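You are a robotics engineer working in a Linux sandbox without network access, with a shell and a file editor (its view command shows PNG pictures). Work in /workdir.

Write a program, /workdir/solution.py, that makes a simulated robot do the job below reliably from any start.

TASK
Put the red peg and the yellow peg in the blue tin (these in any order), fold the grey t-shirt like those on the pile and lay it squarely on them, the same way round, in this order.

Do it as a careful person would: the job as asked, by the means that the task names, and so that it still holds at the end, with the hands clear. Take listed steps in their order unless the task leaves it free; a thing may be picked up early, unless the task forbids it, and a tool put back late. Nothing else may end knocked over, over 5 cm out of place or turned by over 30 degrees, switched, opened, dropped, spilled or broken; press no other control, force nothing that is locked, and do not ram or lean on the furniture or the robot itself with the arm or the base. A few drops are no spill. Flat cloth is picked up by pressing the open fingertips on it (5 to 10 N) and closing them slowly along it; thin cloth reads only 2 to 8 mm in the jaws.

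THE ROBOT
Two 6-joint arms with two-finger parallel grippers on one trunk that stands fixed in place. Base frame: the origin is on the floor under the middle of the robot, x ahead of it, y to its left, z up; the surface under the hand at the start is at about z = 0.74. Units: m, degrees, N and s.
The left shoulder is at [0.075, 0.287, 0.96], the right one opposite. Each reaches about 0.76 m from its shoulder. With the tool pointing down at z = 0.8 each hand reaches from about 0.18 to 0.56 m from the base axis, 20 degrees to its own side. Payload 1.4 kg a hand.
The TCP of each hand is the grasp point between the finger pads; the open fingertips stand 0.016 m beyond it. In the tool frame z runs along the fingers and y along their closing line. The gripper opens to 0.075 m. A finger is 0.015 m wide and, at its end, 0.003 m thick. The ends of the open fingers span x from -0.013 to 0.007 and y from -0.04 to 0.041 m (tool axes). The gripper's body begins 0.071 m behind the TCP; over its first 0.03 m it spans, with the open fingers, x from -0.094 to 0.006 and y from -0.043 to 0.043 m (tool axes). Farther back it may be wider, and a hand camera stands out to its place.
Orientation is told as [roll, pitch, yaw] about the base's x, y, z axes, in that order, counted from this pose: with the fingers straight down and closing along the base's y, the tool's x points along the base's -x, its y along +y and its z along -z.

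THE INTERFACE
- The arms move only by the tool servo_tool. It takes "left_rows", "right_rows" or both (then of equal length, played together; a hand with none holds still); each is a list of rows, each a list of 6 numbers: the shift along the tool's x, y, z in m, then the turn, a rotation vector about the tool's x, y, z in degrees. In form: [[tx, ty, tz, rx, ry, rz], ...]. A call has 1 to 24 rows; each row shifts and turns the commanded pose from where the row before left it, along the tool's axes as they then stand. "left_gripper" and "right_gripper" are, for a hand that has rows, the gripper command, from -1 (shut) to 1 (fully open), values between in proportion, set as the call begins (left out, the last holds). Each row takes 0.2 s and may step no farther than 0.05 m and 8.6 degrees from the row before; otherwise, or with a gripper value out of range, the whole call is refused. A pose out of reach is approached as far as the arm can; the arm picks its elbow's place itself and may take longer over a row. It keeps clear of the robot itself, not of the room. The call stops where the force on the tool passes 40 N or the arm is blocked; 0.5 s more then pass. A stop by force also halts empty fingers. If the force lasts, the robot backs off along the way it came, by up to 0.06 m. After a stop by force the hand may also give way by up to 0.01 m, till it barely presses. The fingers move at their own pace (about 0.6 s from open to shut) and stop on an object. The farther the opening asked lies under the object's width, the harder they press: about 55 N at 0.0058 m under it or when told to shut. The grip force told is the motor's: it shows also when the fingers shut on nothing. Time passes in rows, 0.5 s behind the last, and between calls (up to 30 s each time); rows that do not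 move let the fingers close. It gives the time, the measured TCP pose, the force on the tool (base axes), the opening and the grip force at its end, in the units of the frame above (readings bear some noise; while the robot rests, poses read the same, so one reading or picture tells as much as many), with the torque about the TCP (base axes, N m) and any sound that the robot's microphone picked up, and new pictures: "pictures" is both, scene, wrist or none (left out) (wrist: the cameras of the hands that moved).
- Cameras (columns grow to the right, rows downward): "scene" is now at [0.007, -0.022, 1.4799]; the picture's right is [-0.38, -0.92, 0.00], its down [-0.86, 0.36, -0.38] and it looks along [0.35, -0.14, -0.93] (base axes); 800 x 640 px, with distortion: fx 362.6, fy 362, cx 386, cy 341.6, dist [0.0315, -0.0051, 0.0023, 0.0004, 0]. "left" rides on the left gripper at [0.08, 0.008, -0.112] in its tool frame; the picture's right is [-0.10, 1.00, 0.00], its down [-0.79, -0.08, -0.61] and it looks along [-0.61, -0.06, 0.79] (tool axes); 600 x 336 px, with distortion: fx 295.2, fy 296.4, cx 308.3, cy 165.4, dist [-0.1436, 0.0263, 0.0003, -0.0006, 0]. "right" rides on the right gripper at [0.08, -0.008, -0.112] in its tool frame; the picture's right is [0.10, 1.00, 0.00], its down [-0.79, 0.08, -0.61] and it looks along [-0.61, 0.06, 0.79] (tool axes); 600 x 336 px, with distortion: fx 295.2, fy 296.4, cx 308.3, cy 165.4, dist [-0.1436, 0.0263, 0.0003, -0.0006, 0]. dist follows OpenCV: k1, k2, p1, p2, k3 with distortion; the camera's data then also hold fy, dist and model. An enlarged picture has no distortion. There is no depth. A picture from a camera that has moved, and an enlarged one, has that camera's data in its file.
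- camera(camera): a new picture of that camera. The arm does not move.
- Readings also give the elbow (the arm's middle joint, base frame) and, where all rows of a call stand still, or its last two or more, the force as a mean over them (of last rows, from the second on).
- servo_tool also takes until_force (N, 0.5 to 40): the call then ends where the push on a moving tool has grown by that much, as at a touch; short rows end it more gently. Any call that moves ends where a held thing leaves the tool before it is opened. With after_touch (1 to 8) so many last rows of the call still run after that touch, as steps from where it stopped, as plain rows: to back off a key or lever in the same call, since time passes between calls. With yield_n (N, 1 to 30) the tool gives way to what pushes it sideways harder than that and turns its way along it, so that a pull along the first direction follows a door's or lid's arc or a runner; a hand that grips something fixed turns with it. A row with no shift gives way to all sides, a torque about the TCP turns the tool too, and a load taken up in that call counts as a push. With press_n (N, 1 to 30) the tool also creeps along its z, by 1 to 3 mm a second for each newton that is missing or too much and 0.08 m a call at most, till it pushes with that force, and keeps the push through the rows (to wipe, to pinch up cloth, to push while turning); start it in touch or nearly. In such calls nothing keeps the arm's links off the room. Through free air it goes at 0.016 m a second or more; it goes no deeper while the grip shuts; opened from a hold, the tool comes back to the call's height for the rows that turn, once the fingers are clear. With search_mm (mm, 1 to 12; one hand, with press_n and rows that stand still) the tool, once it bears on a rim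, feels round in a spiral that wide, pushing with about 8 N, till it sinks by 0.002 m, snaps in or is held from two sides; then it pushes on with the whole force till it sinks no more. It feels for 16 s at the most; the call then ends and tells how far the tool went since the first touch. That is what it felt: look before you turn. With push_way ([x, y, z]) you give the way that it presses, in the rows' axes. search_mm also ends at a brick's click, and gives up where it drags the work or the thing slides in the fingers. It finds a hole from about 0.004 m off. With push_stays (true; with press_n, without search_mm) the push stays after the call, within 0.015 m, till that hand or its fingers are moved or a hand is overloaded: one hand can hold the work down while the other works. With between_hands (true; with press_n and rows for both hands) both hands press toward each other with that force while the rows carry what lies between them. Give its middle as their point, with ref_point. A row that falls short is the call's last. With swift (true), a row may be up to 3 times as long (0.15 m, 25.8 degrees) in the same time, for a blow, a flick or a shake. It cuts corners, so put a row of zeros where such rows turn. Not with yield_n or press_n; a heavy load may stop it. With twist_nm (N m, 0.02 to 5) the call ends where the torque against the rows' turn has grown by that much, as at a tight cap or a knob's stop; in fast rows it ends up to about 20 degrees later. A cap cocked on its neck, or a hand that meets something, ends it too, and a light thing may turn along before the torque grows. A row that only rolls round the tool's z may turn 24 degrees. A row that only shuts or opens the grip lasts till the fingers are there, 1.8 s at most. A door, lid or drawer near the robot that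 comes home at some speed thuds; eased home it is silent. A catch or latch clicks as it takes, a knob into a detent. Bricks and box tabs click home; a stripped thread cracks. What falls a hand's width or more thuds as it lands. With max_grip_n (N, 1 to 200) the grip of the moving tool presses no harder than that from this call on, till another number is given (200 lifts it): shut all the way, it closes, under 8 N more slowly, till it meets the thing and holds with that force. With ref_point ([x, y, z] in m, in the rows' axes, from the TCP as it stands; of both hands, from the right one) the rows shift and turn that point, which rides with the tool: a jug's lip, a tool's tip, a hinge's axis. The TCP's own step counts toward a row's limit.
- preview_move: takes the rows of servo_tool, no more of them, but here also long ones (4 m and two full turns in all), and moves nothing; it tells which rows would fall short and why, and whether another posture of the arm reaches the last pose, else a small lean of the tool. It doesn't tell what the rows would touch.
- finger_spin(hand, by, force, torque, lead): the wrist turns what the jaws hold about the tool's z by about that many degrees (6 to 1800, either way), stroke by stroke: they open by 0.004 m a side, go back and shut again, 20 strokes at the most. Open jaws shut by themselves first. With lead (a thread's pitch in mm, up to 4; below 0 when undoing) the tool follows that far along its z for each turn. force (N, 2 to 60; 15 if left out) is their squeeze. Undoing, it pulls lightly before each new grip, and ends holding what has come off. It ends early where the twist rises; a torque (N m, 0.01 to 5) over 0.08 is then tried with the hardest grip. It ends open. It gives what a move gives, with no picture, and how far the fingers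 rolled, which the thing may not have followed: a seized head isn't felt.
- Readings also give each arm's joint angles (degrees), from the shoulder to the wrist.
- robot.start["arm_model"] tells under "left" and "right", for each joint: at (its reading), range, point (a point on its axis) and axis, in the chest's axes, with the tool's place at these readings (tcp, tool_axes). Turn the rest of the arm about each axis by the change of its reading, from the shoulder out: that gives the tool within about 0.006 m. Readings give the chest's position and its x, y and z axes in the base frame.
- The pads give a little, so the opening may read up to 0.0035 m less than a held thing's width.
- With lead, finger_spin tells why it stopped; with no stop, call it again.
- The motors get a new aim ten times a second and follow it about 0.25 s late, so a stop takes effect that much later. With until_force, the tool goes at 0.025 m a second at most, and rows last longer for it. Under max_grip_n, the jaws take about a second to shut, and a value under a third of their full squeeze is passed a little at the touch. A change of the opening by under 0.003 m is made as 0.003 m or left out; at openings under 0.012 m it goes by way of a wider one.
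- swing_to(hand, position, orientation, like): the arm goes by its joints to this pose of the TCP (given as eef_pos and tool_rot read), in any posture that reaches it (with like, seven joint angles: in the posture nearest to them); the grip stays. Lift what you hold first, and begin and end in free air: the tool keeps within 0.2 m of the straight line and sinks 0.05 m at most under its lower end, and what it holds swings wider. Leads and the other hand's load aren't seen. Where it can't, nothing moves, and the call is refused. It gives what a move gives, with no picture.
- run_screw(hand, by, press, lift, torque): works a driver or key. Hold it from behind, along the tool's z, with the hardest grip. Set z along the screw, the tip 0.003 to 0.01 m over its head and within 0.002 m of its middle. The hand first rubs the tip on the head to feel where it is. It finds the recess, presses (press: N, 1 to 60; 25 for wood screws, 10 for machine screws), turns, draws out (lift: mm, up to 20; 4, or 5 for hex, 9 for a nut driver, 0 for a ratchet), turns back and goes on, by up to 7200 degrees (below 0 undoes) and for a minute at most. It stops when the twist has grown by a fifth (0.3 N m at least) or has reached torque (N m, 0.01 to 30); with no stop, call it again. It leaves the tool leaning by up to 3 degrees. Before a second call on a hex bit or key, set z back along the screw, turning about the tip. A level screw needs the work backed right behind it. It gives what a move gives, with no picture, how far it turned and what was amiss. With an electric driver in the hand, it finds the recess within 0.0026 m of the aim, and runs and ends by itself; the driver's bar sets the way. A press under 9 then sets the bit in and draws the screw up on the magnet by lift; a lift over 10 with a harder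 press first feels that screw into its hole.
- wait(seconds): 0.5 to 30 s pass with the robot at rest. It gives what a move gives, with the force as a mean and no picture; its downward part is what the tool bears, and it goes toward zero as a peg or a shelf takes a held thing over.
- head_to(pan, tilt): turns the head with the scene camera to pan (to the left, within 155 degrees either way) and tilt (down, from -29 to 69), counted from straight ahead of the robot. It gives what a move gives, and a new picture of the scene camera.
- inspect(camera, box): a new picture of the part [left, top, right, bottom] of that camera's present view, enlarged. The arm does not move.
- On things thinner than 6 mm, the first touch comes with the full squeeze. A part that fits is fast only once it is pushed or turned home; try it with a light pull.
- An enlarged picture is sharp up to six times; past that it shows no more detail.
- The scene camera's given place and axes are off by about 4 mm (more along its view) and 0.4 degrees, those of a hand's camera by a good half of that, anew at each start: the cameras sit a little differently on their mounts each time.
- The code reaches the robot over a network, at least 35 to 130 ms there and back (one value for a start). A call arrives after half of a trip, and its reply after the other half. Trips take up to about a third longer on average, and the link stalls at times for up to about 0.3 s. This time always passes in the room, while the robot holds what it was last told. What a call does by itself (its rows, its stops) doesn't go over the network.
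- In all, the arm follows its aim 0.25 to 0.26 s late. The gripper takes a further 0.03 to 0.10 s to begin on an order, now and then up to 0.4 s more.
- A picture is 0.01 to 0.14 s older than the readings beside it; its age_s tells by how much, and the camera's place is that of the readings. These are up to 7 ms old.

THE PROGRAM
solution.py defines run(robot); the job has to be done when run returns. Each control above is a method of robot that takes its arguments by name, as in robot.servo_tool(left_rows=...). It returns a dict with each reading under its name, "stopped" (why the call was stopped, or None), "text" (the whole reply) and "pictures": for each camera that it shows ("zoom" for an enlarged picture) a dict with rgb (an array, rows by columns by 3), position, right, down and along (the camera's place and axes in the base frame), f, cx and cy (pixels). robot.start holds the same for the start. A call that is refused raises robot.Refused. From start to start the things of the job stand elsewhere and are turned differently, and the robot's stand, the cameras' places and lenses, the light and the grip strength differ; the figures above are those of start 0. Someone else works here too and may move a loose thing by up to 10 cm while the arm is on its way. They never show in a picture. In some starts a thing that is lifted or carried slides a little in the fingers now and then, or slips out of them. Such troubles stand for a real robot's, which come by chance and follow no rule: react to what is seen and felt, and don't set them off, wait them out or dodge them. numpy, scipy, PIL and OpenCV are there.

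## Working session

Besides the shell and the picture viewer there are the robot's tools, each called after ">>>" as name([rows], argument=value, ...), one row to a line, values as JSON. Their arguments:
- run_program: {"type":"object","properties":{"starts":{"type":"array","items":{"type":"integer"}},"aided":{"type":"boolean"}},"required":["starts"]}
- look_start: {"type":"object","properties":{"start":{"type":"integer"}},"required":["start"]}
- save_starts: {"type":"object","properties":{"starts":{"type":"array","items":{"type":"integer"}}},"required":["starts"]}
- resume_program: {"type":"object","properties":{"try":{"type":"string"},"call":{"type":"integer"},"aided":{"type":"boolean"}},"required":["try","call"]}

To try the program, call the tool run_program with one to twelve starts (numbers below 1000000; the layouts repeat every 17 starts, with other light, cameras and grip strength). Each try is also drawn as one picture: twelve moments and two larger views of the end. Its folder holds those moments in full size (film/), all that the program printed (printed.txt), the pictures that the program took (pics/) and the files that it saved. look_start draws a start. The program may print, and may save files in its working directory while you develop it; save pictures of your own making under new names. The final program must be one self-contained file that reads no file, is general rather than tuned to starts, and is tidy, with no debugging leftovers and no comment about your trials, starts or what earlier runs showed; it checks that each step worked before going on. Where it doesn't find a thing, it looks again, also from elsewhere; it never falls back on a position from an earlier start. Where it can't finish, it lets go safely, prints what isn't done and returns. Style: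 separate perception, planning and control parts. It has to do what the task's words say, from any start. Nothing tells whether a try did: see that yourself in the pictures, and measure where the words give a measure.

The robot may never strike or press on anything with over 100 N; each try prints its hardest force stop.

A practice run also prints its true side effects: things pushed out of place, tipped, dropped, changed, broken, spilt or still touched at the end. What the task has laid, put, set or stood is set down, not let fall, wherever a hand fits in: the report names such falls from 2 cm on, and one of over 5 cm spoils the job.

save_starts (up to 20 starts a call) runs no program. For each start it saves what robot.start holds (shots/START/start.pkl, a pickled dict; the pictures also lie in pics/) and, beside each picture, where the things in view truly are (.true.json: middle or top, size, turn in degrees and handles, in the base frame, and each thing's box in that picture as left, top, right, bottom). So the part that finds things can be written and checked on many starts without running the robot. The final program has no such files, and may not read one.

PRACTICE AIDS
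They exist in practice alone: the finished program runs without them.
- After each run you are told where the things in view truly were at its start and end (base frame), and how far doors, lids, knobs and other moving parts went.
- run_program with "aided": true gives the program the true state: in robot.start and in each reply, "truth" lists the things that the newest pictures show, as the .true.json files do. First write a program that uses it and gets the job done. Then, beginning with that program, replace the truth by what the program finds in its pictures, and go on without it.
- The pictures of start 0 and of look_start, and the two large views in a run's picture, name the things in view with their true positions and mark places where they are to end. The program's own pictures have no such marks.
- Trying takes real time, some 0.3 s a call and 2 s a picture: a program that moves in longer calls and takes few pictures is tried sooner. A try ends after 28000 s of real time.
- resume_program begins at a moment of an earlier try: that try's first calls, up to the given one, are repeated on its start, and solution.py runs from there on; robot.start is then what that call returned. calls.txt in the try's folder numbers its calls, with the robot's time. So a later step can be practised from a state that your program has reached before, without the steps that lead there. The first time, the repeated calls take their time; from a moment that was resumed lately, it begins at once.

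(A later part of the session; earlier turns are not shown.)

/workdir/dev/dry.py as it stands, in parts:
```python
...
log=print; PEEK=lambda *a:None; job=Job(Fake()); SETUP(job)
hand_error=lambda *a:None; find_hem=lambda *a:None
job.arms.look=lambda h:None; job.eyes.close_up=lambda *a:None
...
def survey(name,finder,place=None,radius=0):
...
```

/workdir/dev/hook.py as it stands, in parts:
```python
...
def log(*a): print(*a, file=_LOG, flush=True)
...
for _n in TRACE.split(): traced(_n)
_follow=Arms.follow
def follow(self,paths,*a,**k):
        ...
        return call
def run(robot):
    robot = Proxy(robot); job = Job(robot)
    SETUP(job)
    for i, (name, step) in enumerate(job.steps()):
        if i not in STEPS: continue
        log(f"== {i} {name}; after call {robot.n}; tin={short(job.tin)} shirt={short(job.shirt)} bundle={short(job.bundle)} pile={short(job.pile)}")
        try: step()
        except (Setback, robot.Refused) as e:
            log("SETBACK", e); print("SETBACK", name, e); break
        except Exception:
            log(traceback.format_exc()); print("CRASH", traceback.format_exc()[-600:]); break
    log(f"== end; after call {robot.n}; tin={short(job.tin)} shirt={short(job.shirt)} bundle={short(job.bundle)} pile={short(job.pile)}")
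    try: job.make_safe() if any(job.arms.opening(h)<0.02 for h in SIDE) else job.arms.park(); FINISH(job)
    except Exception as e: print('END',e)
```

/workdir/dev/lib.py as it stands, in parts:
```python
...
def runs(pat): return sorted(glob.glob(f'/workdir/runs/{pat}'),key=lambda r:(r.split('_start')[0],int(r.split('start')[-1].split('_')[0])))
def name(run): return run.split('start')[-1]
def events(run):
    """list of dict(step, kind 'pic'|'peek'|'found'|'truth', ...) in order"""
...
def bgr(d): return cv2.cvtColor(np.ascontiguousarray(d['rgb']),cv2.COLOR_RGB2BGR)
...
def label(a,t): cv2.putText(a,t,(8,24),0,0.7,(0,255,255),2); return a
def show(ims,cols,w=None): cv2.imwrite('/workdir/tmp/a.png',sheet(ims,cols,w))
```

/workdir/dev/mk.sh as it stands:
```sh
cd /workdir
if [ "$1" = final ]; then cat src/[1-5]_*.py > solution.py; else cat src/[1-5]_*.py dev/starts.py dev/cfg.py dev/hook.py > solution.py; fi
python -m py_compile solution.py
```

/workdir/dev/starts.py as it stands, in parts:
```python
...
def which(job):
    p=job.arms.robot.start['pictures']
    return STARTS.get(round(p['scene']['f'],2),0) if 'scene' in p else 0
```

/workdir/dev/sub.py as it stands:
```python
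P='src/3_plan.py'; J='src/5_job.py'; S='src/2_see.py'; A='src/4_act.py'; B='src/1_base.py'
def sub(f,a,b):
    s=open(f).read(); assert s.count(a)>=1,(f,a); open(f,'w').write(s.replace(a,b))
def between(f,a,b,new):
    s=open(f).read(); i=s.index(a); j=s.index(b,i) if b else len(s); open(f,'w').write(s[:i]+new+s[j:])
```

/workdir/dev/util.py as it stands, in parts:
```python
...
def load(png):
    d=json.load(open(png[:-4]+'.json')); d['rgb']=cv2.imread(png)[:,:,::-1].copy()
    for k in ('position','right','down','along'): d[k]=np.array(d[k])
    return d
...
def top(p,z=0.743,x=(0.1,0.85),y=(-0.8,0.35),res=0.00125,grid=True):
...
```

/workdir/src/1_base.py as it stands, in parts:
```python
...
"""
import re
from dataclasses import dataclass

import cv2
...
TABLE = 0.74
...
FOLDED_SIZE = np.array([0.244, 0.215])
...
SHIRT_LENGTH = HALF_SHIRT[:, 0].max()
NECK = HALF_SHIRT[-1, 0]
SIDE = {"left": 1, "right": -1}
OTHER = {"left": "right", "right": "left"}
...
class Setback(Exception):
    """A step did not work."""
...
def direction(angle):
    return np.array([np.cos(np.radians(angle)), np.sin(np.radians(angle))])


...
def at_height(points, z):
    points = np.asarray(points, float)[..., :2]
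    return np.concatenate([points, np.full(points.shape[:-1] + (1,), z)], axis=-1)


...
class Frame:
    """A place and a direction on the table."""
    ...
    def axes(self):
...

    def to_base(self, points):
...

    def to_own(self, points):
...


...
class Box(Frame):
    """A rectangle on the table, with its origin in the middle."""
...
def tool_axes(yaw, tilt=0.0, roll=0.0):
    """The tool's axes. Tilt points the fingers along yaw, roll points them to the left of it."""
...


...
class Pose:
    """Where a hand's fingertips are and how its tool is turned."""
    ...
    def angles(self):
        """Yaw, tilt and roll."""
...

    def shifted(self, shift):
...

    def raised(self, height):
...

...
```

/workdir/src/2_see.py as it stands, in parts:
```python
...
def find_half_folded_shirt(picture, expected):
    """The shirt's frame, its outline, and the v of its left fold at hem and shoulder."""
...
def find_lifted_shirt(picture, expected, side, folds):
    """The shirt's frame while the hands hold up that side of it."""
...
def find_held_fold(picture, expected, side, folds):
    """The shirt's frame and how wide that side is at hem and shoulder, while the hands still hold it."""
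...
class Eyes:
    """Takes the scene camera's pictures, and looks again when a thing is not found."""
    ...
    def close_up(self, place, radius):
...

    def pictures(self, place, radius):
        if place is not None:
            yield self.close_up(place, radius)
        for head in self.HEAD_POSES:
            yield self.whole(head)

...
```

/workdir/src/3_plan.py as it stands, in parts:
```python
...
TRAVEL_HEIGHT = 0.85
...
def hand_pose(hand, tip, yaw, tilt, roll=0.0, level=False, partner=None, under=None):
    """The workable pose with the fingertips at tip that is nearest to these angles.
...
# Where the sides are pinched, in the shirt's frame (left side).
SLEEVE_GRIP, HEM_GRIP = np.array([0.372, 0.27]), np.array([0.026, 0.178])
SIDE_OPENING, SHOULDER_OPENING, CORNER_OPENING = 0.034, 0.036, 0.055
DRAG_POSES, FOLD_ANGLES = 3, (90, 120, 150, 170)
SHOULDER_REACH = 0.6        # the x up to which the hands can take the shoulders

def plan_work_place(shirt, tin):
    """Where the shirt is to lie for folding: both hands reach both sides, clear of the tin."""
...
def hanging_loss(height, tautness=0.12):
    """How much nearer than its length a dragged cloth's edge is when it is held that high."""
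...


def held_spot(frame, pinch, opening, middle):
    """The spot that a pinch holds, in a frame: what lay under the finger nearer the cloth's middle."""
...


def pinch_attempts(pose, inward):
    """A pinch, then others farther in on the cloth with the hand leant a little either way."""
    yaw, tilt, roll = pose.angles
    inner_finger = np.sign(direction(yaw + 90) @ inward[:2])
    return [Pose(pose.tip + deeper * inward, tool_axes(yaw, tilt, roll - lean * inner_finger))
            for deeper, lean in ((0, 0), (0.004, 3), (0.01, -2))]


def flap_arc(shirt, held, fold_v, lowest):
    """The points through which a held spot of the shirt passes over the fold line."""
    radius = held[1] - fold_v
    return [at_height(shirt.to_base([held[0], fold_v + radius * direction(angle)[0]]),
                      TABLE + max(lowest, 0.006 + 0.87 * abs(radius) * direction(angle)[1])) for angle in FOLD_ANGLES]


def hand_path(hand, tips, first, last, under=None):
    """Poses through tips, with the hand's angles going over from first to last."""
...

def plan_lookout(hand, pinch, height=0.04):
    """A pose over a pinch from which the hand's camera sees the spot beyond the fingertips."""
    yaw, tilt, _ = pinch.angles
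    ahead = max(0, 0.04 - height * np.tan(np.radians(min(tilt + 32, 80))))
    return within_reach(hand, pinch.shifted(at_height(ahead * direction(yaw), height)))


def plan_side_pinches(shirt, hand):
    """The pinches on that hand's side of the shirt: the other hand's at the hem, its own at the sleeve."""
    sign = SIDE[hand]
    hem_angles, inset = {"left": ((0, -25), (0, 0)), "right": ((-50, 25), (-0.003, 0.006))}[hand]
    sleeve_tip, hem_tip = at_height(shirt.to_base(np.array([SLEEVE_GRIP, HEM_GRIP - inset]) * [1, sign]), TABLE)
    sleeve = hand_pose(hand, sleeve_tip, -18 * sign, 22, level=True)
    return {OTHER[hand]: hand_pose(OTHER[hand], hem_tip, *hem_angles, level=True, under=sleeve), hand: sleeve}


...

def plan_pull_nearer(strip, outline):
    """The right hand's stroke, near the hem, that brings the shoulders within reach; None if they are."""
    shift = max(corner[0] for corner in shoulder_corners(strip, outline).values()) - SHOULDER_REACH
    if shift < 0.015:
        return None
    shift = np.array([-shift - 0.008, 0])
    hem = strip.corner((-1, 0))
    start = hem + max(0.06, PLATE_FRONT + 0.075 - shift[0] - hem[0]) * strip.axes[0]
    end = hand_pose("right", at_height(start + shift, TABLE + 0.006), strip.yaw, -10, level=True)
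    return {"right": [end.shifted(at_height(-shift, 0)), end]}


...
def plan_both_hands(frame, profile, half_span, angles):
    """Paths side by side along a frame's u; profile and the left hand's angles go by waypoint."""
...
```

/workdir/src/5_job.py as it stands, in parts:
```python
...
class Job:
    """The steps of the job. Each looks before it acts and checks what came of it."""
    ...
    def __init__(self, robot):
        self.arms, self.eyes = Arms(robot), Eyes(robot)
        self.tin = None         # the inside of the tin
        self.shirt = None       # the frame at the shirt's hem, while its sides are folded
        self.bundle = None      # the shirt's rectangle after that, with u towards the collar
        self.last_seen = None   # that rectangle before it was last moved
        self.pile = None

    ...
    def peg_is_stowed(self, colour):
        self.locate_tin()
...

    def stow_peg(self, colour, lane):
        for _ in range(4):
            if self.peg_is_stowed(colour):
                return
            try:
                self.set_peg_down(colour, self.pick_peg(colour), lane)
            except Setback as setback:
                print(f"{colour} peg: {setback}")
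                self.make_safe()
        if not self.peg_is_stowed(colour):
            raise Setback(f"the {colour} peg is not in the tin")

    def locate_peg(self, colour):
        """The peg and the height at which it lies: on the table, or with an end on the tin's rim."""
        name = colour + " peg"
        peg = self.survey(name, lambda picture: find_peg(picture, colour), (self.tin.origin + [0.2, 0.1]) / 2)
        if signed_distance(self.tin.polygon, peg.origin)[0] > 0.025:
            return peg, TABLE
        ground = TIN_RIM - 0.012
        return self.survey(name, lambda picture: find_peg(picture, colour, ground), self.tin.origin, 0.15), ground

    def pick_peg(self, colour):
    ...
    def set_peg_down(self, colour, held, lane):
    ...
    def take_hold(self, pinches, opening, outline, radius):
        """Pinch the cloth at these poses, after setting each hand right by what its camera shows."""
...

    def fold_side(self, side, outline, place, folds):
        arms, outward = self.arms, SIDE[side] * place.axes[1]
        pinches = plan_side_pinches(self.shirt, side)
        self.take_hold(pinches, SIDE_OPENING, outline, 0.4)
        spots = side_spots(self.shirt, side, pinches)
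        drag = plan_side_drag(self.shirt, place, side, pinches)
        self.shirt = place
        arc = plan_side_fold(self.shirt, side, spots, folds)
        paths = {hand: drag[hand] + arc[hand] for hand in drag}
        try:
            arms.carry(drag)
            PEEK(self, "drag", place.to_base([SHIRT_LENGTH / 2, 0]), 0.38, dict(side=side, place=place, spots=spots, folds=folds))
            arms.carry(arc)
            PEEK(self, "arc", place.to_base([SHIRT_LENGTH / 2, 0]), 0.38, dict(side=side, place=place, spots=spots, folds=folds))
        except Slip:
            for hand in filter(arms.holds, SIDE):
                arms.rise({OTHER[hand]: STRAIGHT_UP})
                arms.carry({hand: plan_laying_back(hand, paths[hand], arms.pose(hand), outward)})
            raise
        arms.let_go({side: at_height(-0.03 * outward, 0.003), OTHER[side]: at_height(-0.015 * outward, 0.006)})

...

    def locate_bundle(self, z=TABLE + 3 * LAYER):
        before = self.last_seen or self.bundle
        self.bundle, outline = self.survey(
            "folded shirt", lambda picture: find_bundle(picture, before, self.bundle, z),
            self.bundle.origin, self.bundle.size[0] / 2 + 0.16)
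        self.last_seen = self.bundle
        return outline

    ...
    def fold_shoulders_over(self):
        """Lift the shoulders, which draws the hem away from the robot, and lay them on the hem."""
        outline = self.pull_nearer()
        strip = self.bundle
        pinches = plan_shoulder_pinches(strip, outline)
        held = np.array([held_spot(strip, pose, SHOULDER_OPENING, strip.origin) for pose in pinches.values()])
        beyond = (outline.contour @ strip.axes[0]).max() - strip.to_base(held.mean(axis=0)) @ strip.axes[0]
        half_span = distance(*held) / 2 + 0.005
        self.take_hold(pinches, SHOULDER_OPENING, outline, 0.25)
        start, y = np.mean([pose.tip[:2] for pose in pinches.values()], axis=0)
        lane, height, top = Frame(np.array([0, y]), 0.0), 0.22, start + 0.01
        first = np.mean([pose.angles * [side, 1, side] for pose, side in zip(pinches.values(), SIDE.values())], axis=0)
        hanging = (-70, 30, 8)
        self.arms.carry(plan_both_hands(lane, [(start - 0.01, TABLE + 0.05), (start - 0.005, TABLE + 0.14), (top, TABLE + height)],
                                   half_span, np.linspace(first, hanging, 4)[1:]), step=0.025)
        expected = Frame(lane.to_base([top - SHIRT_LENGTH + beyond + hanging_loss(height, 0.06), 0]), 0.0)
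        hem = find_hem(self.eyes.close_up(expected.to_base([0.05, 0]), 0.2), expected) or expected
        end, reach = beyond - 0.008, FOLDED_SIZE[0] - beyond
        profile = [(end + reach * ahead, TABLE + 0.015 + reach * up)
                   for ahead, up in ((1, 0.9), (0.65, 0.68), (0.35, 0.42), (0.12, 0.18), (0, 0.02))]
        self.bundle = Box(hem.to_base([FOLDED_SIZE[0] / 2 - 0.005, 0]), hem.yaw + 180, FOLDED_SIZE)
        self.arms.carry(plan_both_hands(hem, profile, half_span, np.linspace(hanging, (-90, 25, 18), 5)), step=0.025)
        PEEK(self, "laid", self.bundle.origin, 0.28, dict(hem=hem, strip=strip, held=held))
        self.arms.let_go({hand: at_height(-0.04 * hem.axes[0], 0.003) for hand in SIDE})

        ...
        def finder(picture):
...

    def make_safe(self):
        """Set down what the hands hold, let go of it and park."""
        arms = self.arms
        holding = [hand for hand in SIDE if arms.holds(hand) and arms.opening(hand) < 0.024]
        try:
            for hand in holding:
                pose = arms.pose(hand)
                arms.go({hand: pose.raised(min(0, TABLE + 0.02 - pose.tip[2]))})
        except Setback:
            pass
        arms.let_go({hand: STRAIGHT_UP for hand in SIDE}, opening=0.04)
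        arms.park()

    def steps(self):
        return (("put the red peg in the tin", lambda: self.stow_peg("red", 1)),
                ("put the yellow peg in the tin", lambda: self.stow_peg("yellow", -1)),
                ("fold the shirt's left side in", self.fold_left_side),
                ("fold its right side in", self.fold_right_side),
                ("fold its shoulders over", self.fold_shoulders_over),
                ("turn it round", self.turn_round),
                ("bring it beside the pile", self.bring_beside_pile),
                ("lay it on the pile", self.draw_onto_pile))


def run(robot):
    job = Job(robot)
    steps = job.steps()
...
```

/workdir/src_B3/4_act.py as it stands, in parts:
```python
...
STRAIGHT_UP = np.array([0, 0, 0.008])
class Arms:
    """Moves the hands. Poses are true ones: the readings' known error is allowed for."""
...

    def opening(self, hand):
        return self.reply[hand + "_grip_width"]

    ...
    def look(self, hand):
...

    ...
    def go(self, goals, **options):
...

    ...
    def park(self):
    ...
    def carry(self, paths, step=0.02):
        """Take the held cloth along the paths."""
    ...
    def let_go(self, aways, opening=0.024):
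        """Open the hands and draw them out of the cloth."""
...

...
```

View /workdir/tmp/a.png

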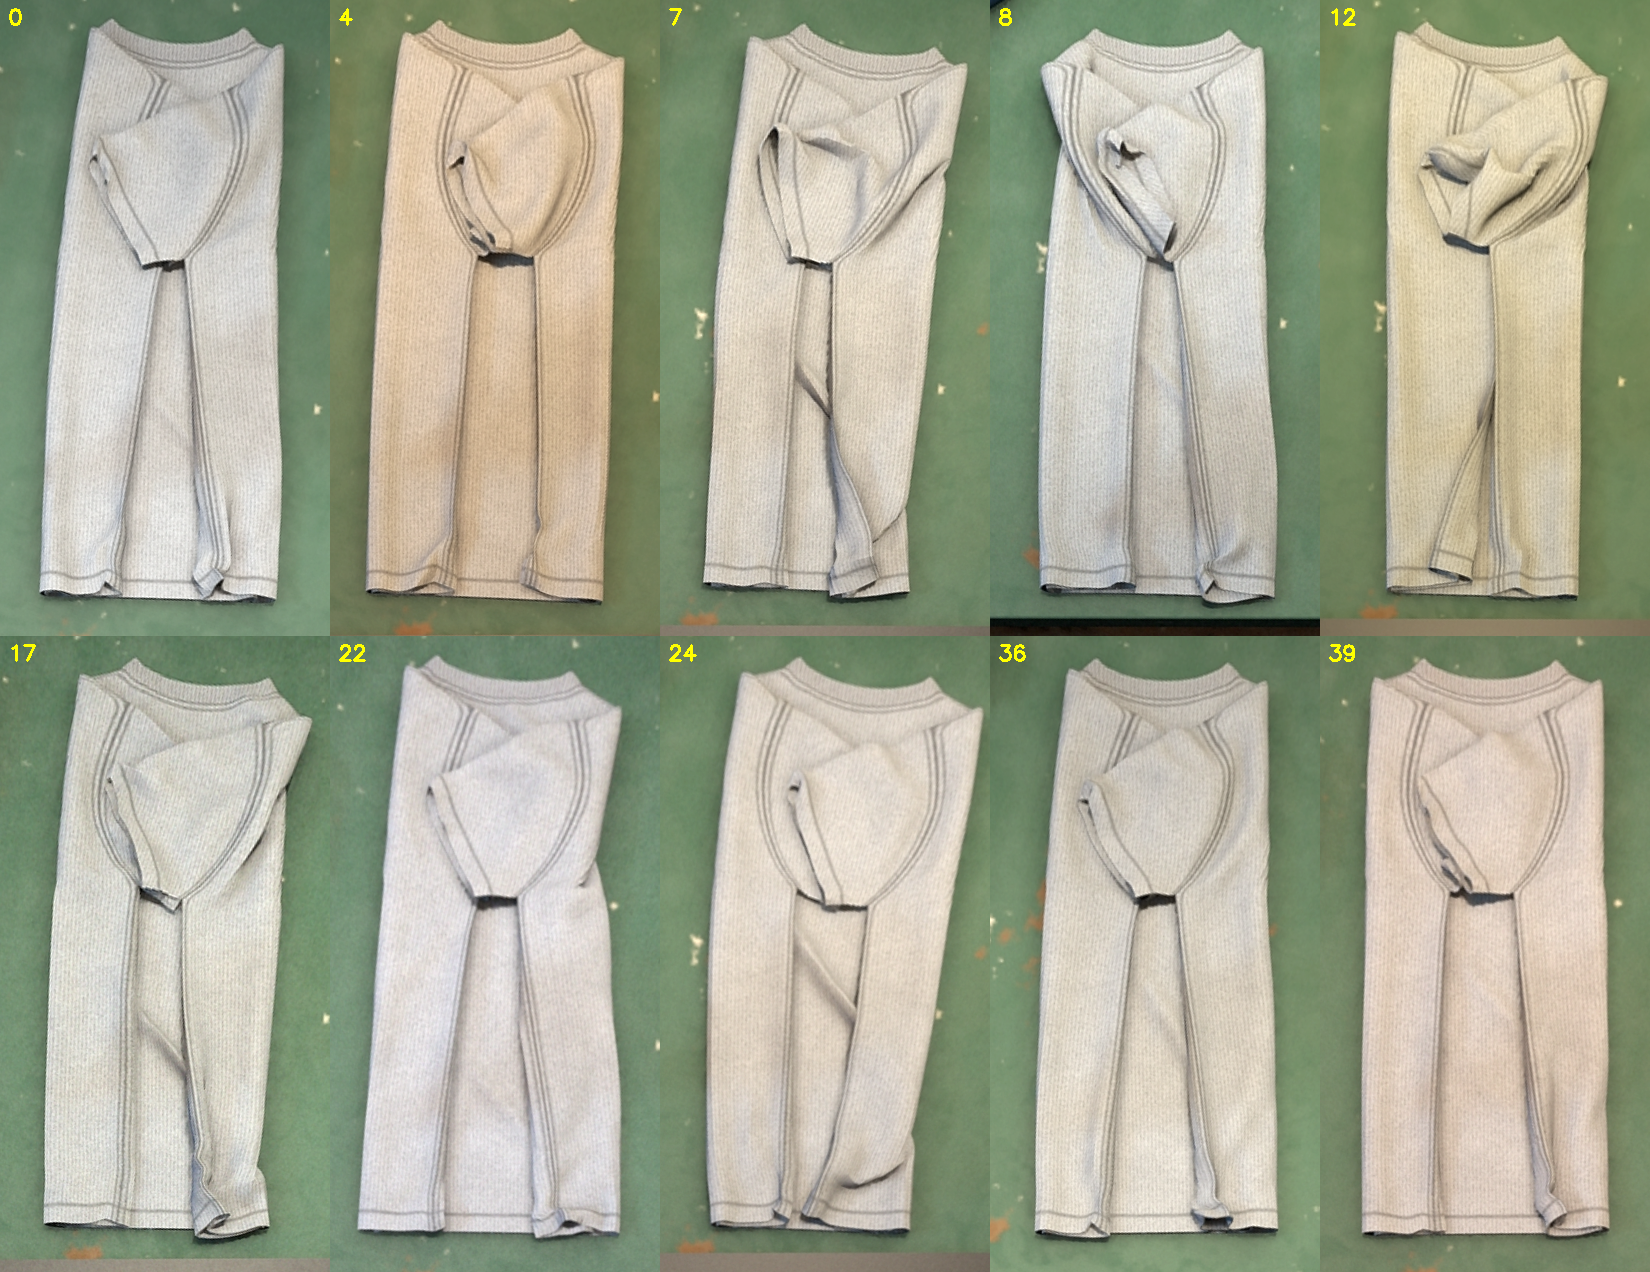

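```bash
cd /workdir && python - <<'EOF'
exec(open('/workdir/dev/lib.py').read())
ims=[]
for r in runs('041_start*'):
    if name(r) not in('4','7','17','24'): continue
    E=events(r)
    for n,e in enumerate(E):
        k=e['peek']
        if k and k.get('side')=='right':
            c=k['place']; im=top(load(e['file']),0.745,(c[0]-0.03,c[0]+0.24),(c[1]-0.2,c[1]+0.13),res=0.0008,grid=False); im=np.uint8(np.clip(im*(235./np.percentile(im,90)),0,255))
            ims.append(label(im,name(r)+k['name']))
            if k['name']=='arc':
                im=cv2.imread(E[n+1]['file']); ims.append(np.uint8(np.clip(im*(235./np.percentile(im,95)),0,255)))
show(ims,3)
EOF
```

```text
(no output)
```

View /workdir/tmp/a.png

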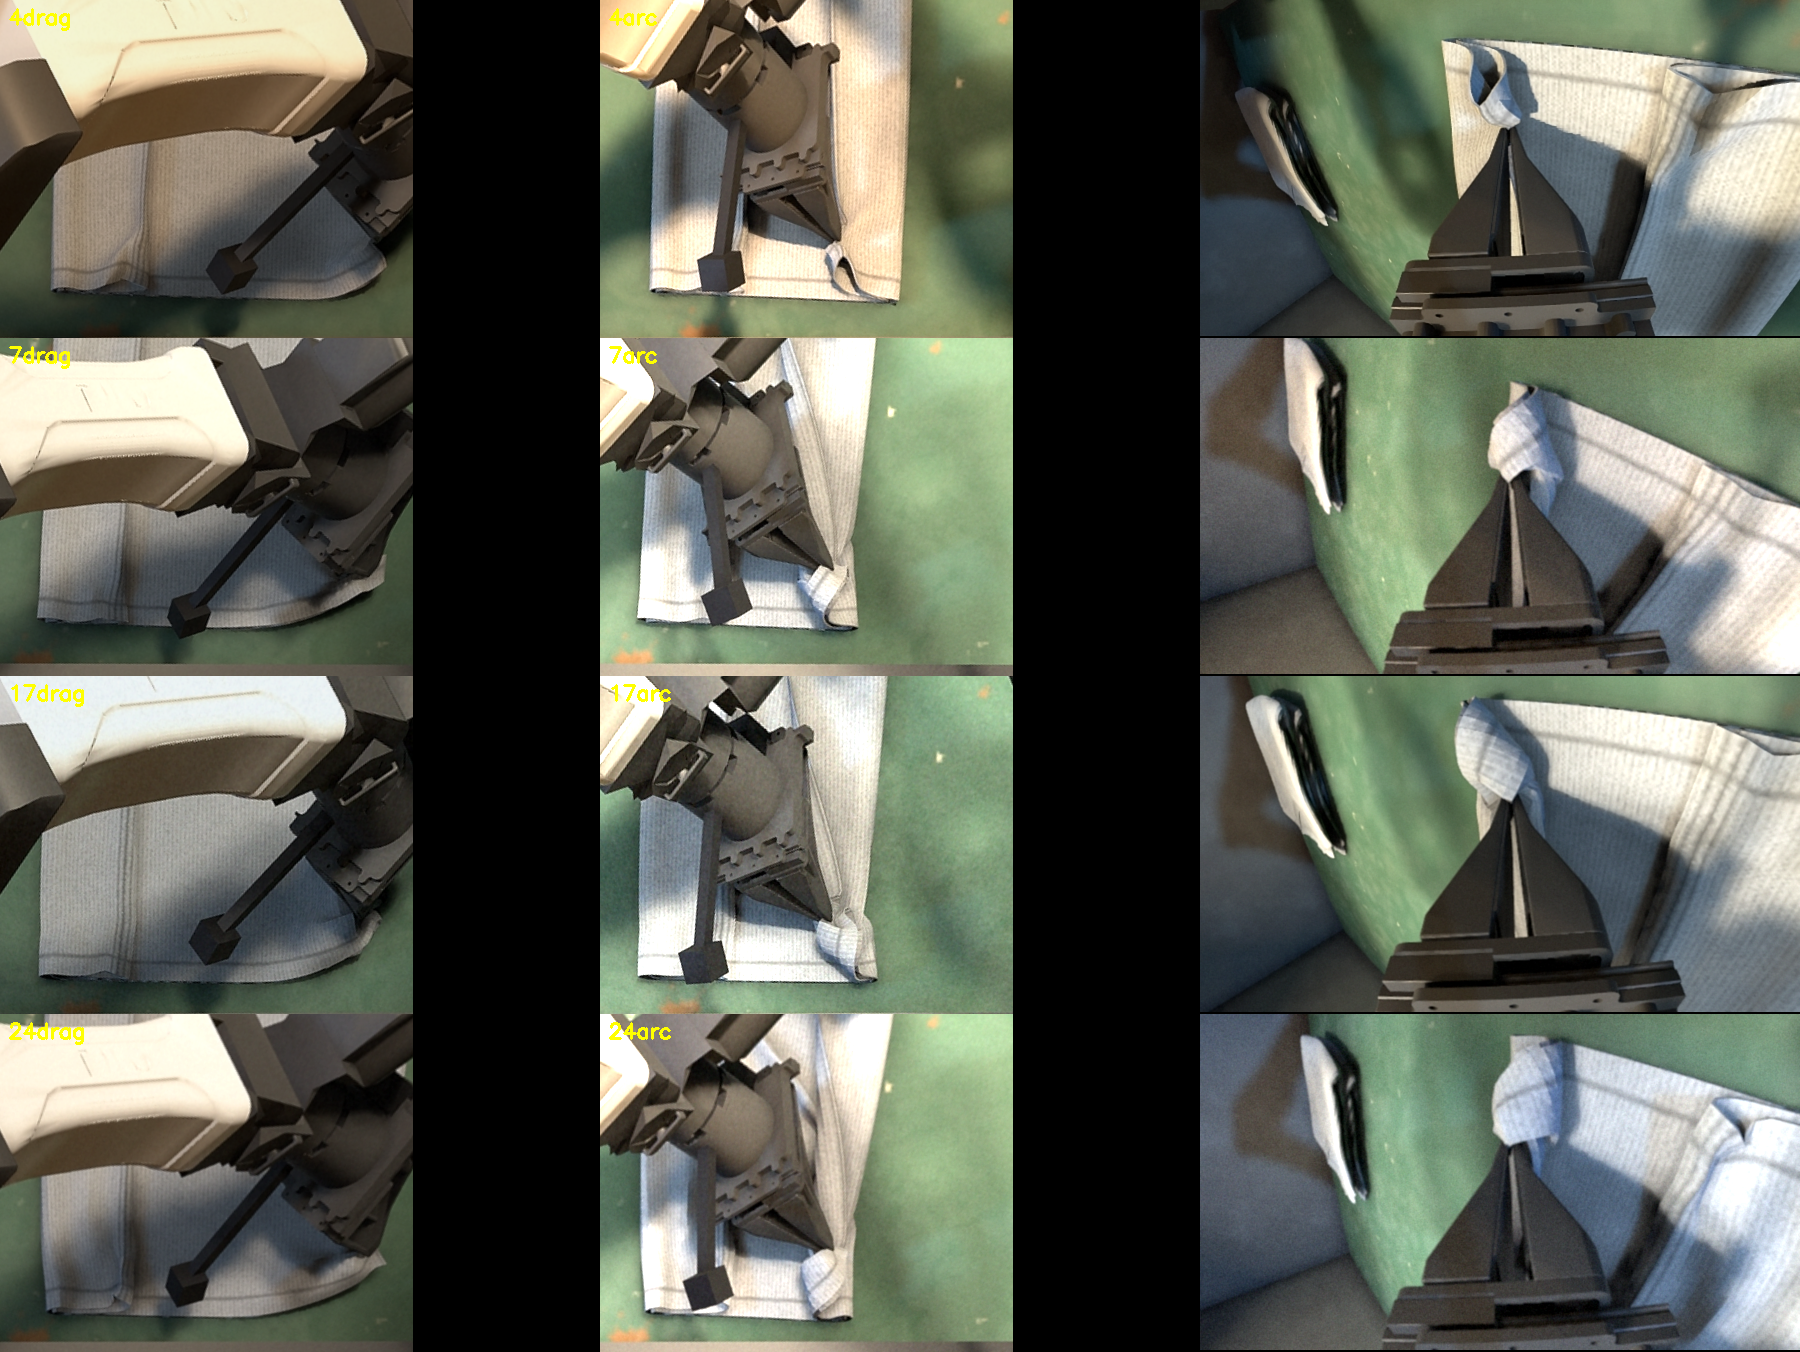

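```bash
cd /workdir && cat > /tmp/e.py <<'EOF'
exec(open('dev/sub.py').read())
sub(P,'np.array([0.372, 0.27]), np.array([0.026, 0.178])','np.array([0.371, 0.268]), np.array([0.028, 0.173])')
sub(P,'DRAG_POSES, FOLD_ANGLES = 3, (90, 120, 150, 170)\n','')
between(P,'def pinch_attempts(','def plan_lookout(','''def pinch_attempts(pose, inward):
    """A pinch, then others farther in on the cloth; most lean on the outer finger, to catch the edge."""
    yaw, tilt, roll = pose.angles
    inner_finger = np.sign(direction(yaw + 90) @ inward[:2])
    return [Pose(pose.tip + deeper * inward, tool_axes(yaw, tilt, roll + lean * inner_finger))
            for deeper, lean in ((0, 1.5), (0.003, 3.5), (0.006, -2))]


def hand_path(hand, tips, first, last, shares=None, under=None):
    """Poses through tips; shares tell how far the hand's angles have gone over from first to last."""
    shares = shares or np.linspace(0, 1, len(tips) + 1)[1:]
    return [hand_pose(hand, tip, *np.add(first, share * np.subtract(last, first)), under=other)
            for tip, share, other in zip(tips, shares, under or [None] * len(tips))]


''')
between(P,'def plan_side_pinches(','def plan_pull_nearer(','''def plan_side_pinches(shirt, side):
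    """The pinches on a side of the shirt: the other side's hand at the hem, its own at the sleeve."""
    sign, hem_angles = SIDE[side], {"left": (0, -25), "right": (-50, 25)}[side]
    sleeve_tip, hem_tip = at_height(shirt.to_base(np.array([SLEEVE_GRIP, HEM_GRIP]) * [1, sign]), TABLE)
    sleeve = hand_pose(side, sleeve_tip, -18 * sign, 22, level=True)
    return {OTHER[side]: hand_pose(OTHER[side], hem_tip, *hem_angles, level=True, under=sleeve), side: sleeve}


@dataclass(frozen=True)
class SideHold:
    """How a hand carries its part of a side."""
    height: float       # while it drags the shirt
    loss: float         # how much nearer than its length the cloth then is
    tautening: float    # how far it is shifted towards the collar
    dragging: tuple     # its angles while it drags
    laying: tuple       # and as it lays the side down
    way_over: tuple     # (past the fold, height) in lengths of the flap, and the share of its turn


# The hem's flap is short and stiff: it is lifted till it hangs, and then lowered from above.
SLEEVE_WAY = ((0, 0.87, 0.25), (0.5, 0.75, 0.5), (0.87, 0.43, 0.75), (0.985, 0.15, 1))
HEM_WAY = ((0, 1, 0.6), (0.5, 1.3, 1), (0.9, 0.75, 1), (1, 0, 1))
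SIDE_HOLDS = {"left": {"right": SideHold(0.04, 0.002, 0.002, (5, -10, 30), (5, -12, 38), HEM_WAY),
                       "left": SideHold(0.115, 0.018, 0.005, (-5, 28, 0), (-30, 40, 0), SLEEVE_WAY)},
              "right": {"left": SideHold(0.04, 0.006, 0.002, (-40, 15, -15), (-5, -8, -35), HEM_WAY),
                        "right": SideHold(0.115, 0.018, 0.008, (5, 28, 0), (30, 40, 0), SLEEVE_WAY)}}
LAYING_HEIGHT = 0.023


def side_paths(side, tips, first, last, shares):
    """Both hands' paths along a side; on the right, the left hand reaches past under the right arm."""
    paths = {}
    for hand in (side, OTHER[side]):
        paths[hand] = hand_path(hand, tips[hand], first[hand], last[hand], shares.get(hand), paths.get("right"))
    return paths


def pinched_spots(shirt, side, pinches):
    """The spots of a side, in the shirt's frame, that these pinches take."""
    middle = shirt.to_base([SHIRT_LENGTH / 2, 0])
    return {hand: held_spot(shirt, pinches[hand], SIDE_OPENING, middle) + [hold.tautening, 0]
            for hand, hold in SIDE_HOLDS[side].items()}


def dragged_spots(shirt, side, spots, poses):
    """Those spots, set right by where the hands are once they have drawn the cloth taut."""
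    own = {hand: shirt.to_own(pose.tip) for hand, pose in poses.items()}
    return {hand: np.array([(spots[hand][0] + own[hand][0]) / 2, own[hand][1] + SIDE[side] * hold.loss])
            for hand, hold in SIDE_HOLDS[side].items()}


def plan_side_drag(shirt, place, side, pinches):
    """Lift a side and drag the shirt to its place by it."""
    sign, holds, tips = SIDE[side], SIDE_HOLDS[side], {}
    for hand, spot in pinched_spots(shirt, side, pinches).items():
        hold = holds[hand]
        start = pinches[hand].tip[:2] - sign * hanging_loss(hold.height) * shirt.axes[1]
        end = place.to_base(spot - [0, sign * 1.3 * hold.loss])
        tips[hand] = at_height(np.linspace(start, end, 3), TABLE + hold.height)
    return side_paths(side, tips, {hand: pose.angles for hand, pose in pinches.items()},
                      {hand: hold.dragging for hand, hold in holds.items()}, {})


def plan_side_fold(shirt, side, spots, widths):
    """Take the held spots over, so that the side is left that wide at the hem and at the shoulder."""
    sign, holds, tips = SIDE[side], SIDE_HOLDS[side], {}
    for (hand, hold), width in zip(holds.items(), widths):
        flap = sign * spots[hand][1] - width
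        tips[hand] = [at_height(shirt.to_base([spots[hand][0], sign * (width - past * flap)]),
                                TABLE + max(LAYING_HEIGHT, 0.006 + up * flap)) for past, up, _ in hold.way_over]
    return side_paths(side, tips, {hand: hold.dragging for hand, hold in holds.items()},
                      {hand: hold.laying for hand, hold in holds.items()},
                      {hand: [share for _, _, share in hold.way_over] for hand, hold in holds.items()})


def plan_narrowing(shirt, side, poses, excess):
    """Draw a laid side farther in where it is too wide; None if it isn't."""
    if max(excess) < 0.005:
        return None
    paths = {}
    for hand, too_wide in zip(SIDE_HOLDS[side], np.clip(excess, 0, 0.02)):
        shift, pose = at_height(-2 * too_wide * SIDE[side] * shirt.axes[1], 0), poses[hand]
        paths[hand] = [pose.shifted(0.6 * shift).raised(too_wide), pose.shifted(shift)]
    return paths


def plan_laying_back(hand, path, now, outward):
    """The way back along a path from where a hand has got to, to lay its cloth out flat again."""
    reached = int(np.argmin([np.linalg.norm(pose.tip - now.tip) for pose in path]))
    back = path[:reached][::-1] or [now]
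    tip = back[-1].tip[:2] + hanging_loss(max(0, back[-1].tip[2] - TABLE)) * outward
    return back + [hand_pose(hand, at_height(tip, TABLE + 0.012), *back[-1].angles[:2])]


''')
sub(S,'''    def pictures(self, place, radius):''','''    def glance(self, finder, place, radius):
        """What finder makes of a single picture, taken while the hands hold something."""
        return finder(self.close_up(place, radius))

    def pictures(self, place, radius):''')
between(J,'    def fold_side(','    def locate_bundle(','''    def carry_or_lay_back(self, paths, outward, came_by=None, step=0.02):
        """Carry cloth with both hands; if one loses it, the other lays it out flat again."""
        arms = self.arms
        try:
            arms.carry(paths, step)
        except Slip:
            for hand in filter(arms.holds, SIDE):
                way = came_by[hand] + paths[hand] if came_by else [arms.pose(hand)]
                arms.let_go({OTHER[hand]: STRAIGHT_UP})
                arms.carry({hand: plan_laying_back(hand, way, arms.pose(hand), outward)})
            raise

    def fold_side(self, side, outline, place, widths):
        """Drag the shirt to place by a side, and fold that in till it is that wide at hem and shoulder."""
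        arms, outward = self.arms, SIDE[side] * place.axes[1]
        middle = place.to_base([SHIRT_LENGTH / 2, 0])
        pinches = plan_side_pinches(self.shirt, side)
        self.take_hold(pinches, SIDE_OPENING, outline, 0.4)
        spots, drag = pinched_spots(self.shirt, side, pinches), plan_side_drag(self.shirt, place, side, pinches)
        self.shirt = place
        self.carry_or_lay_back(drag, outward)
        seen = self.eyes.glance(lambda picture: find_lifted_shirt(picture, place, side, self.folds), middle, 0.38)
        if seen is not None:
            self.shirt, spots = seen, dragged_spots(seen, side, spots, arms.poses())
        over = plan_side_fold(self.shirt, side, spots, widths + V["margin"])
        self.carry_or_lay_back(over, outward, {hand: path[-1:] for hand, path in drag.items()})
        for _ in range(2):
            seen = self.eyes.glance(
                lambda picture: find_held_fold(picture, self.shirt, side, {**self.folds, side: widths}), middle, 0.38)
            narrowing = seen and plan_narrowing(seen[0], side, arms.poses(), seen[1] - widths)
            if not narrowing:
                break
            arms.carry(narrowing)
        arms.let_go({side: at_height(-0.03 * outward, 0.003), OTHER[side]: at_height(-0.015 * outward, 0.006)})

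    def fold_left_side(self):
        rough, _ = self.survey("flat shirt", find_flat_shirt)
        self.shirt, outline = self.survey("flat shirt", find_flat_shirt,
                                          rough.to_base([SHIRT_LENGTH / 2, 0]), 0.4)
        self.fold_side("left", outline, plan_work_place(self.shirt, self.tin), np.full(2, HALF_WIDTH))

    def fold_right_side(self):
        self.shirt, outline, left = self.survey(
            "half-folded shirt", lambda picture: find_half_folded_shirt(picture, self.shirt),
            self.shirt.to_base([SHIRT_LENGTH / 2, -0.05]), 0.38)
        self.folds["left"] = left
        place = Frame(self.shirt.to_base([-0.01, -0.03]), self.shirt.yaw)
        self.bundle = Box(place.to_base([NECK / 2, 0]), place.yaw, np.array([NECK, 2 * HALF_WIDTH]))
        self.fold_side("right", outline, place, plan_right_widths(left))

''')
sub(J,'''        self.bundle = None      #''','''        self.folds = {}         # how wide each side that is folded in is, at hem and shoulder
        self.bundle = None      #''')
sub(P,'def plan_narrowing(','''def plan_right_widths(left):
    """At the hem the right side makes up for the left one; at the shoulder it keeps the collar in the middle."""
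    return HALF_WIDTH + np.array([-0.3, 0.5]) * np.clip(left - HALF_WIDTH, -0.02, 0.02)


def plan_narrowing(''')
sub(P,'SHOULDER_REACH = 0.6','HALF_WIDTH = 0.103          # of the strip that the folded sides leave; it spreads a little later on\nSHOULDER_REACH = 0.6')
sub(A,'''    def opening(self, hand):''','''    def poses(self):
        return {hand: self.pose(hand) for hand in SIDE}

    def opening(self, hand):''')
between(J,"        self.arms.carry(plan_both_hands(lane","        expected = Frame(lane",'''        lift = plan_both_hands(lane, [(start - 0.01, TABLE + 0.05), (start - 0.005, TABLE + 0.14), (top, TABLE + height)],
                               half_span, np.linspace(first, hanging, 4)[1:])
        self.carry_or_lay_back(lift, lane.axes[0], {hand: [pose] for hand, pose in pinches.items()}, 0.025)
''')
between(J,"        self.bundle = Box(hem.to_base","        PEEK(self, \"laid\"",'''        over = plan_both_hands(hem, profile, half_span, np.linspace(hanging, (-90, 25, 18), 5))
        self.carry_or_lay_back(over, lane.axes[0], lift, 0.025)
        self.bundle = Box(hem.to_base([FOLDED_SIZE[0] / 2 - 0.005, 0]), hem.yaw + 180, FOLDED_SIZE)
''')
between(J,'    def make_safe(','    def steps(','''    def make_safe(self):
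        """Set down what the hands hold, let go of it and park."""
        arms = self.arms
        for hand in SIDE:
            with suppress(Setback, self.refusal):
                pose = arms.pose(hand)
                if arms.holds(hand) and arms.opening(hand) < 0.024:
                    arms.go({hand: pose.raised(min(0, TABLE + 0.02 - pose.tip[2]))}, until_force=15)
            with suppress(Setback, self.refusal):
                if arms.opening(hand) < 0.03 or pose.tip[2] < TRAVEL_HEIGHT:
                    arms.let_go({hand: STRAIGHT_UP}, opening=0.04)
        with suppress(Setback, self.refusal):
            arms.park()

    def attempt(self, name, step):
        """Do a step, beginning it afresh after a setback; tell whether it got done."""
        for _ in range(4):
            try:
                step()
                return True
            except (Setback, self.refusal) as setback:
                print(f"While trying to {name}: {setback}.")
                self.make_safe()
        return False

''')
between(J,'def run(robot):',None,'''def run(robot):
    job = Job(robot)
    steps = job.steps()
    for index, (name, step) in enumerate(steps):
        if not job.attempt(name, step):
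            print(f"Not done: {'; '.join(name for name, _ in steps[index:])}.")
            return
    job.arms.park()
''')
between(J,'        for _ in range(4):\n            if self.peg_is_stowed(colour):','    def locate_peg(','''        if not self.peg_is_stowed(colour):
            self.set_peg_down(colour, self.pick_peg(colour), lane)
            if not self.peg_is_stowed(colour):
                raise Setback("it did not land inside the tin")

''')
sub(J,'self.arms, self.eyes = Arms(robot), Eyes(robot)','self.arms, self.eyes, self.refusal = Arms(robot), Eyes(robot), robot.Refused')
sub(B,'import re\n','import re\nfrom contextlib import suppress\n')
sub('dev/hook.py','''        try: step()
        except (Setback, robot.Refused) as e:
            log("SETBACK", e); print("SETBACK", name, e); break
''','''        try:
            if not job.attempt(name,step): print("GAVE UP",name); break
''')
sub('dev/hook.py','_follow=Arms.follow','''_print=print
def print(*a): _print(*a); log("PRINT",*a)
_follow=Arms.follow''')
EOF
python /tmp/e.py; cat > dev/cfg.py <<'EOF'
TRACE="find_flat_shirt find_half_folded_shirt find_lifted_shirt find_held_fold dragged_spots pinched_spots find_bundle find_pile find_hem plan_work_place tin_from_hand peg_in_hand"
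WATCH=("grey t-shirt","folded grey t-shirt")
STEPS=range(8)
V={}
import dataclasses
def SETUP(job):
    s=which(job); k=[0,7,12,22,2,8, 17,24,39,36,4,5].index(s)//6
    V.update(margin=np.array([0.004,0.01]))
    way=[((0,1,0.6),(0.5,1.3,1),(0.9,0.75,1),(1,0,1)),((0,1,0.5),(0.8,1.6,1),(0.95,0.9,1),(1,0,1))][k]
    for side in SIDE: SIDE_HOLDS[side][OTHER[side]]=dataclasses.replace(SIDE_HOLDS[side][OTHER[side]],way_over=way)
    log("variant",k)
def FINISH(job): job.eyes.close_up(job.bundle.origin,0.28)
def plain(v):
    if isinstance(v,dict): return {k:plain(x) for k,x in v.items()}
    if isinstance(v,Frame): return (*np.round(v.origin,4).tolist(),round(float(v.yaw),2))
    if isinstance(v,Pose): return (*np.round(v.tip,4).tolist(),*np.round(v.angles,1).tolist())
    if isinstance(v,np.ndarray): return np.round(v,4).tolist()
    if isinstance(v,(tuple,list)): return [plain(x) for x in v]
    if isinstance(v,np.floating): return float(v)
    return v
def PEEK(job,name,place,radius,info):
    job.eyes.close_up(place,radius); n=job.arms.robot.n
    log("PEEK",repr(dict(name=name,call=n,**plain(info),pose={h:plain(job.arms.pose(h)) for h in SIDE},w={h:job.arms.opening(h) for h in SIDE})))
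    if name in("arc","onpile"):
        for h in SIDE:
            if job.arms.holds(h): job.arms.look(h)
EOF
sed -i 's/^hand_error=lambda \*a:None;/find_lifted_shirt=lambda p,place,*a:place; find_held_fold=lambda p,s,side,f:(s,f[side]+0.006); hand_error=lambda *a:None;/' dev/dry.py; sh dev/mk.sh; python dev/dry.py 24 -0.23 0.184 2>&1 | cut -c1-250 | head -32; python - <<'EOF'
exec(open('/workdir/dev/lib.py').read())
ims=[]
for r in runs('041_start*'):
    for e in events(r):
        if e['peek'] and e['peek']['name'] in('laid','onpile') and name(r) in ('0','22','24','36'): ims.append(label(bgr(load(e['file'])),name(r)))
show(ims,4,450)
EOF
```

```text
variant 1
== fold the shirt's left side in
Traceback (most recent call last):
  File "/workdir/dev/dry.py", line 57, in <module>
    if i>=2 and i in eval(sys.argv[4] if len(sys.argv)>4 else 'range(20)'): print('==',n); st()
                                                                                           ~~^^
  File "<string>", line 151, in fold_left_side
  File "/workdir/dev/dry.py", line 47, in survey
    if name=='flat shirt': f=Frame(np.array([x0,yc]),0.); return f,dense(f.to_base(shirt_polygon()))
                                                                                   ~~~~~~~~~~~~~^^
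TypeError: shirt_polygon() missing 1 required positional argument: 'folds'
```

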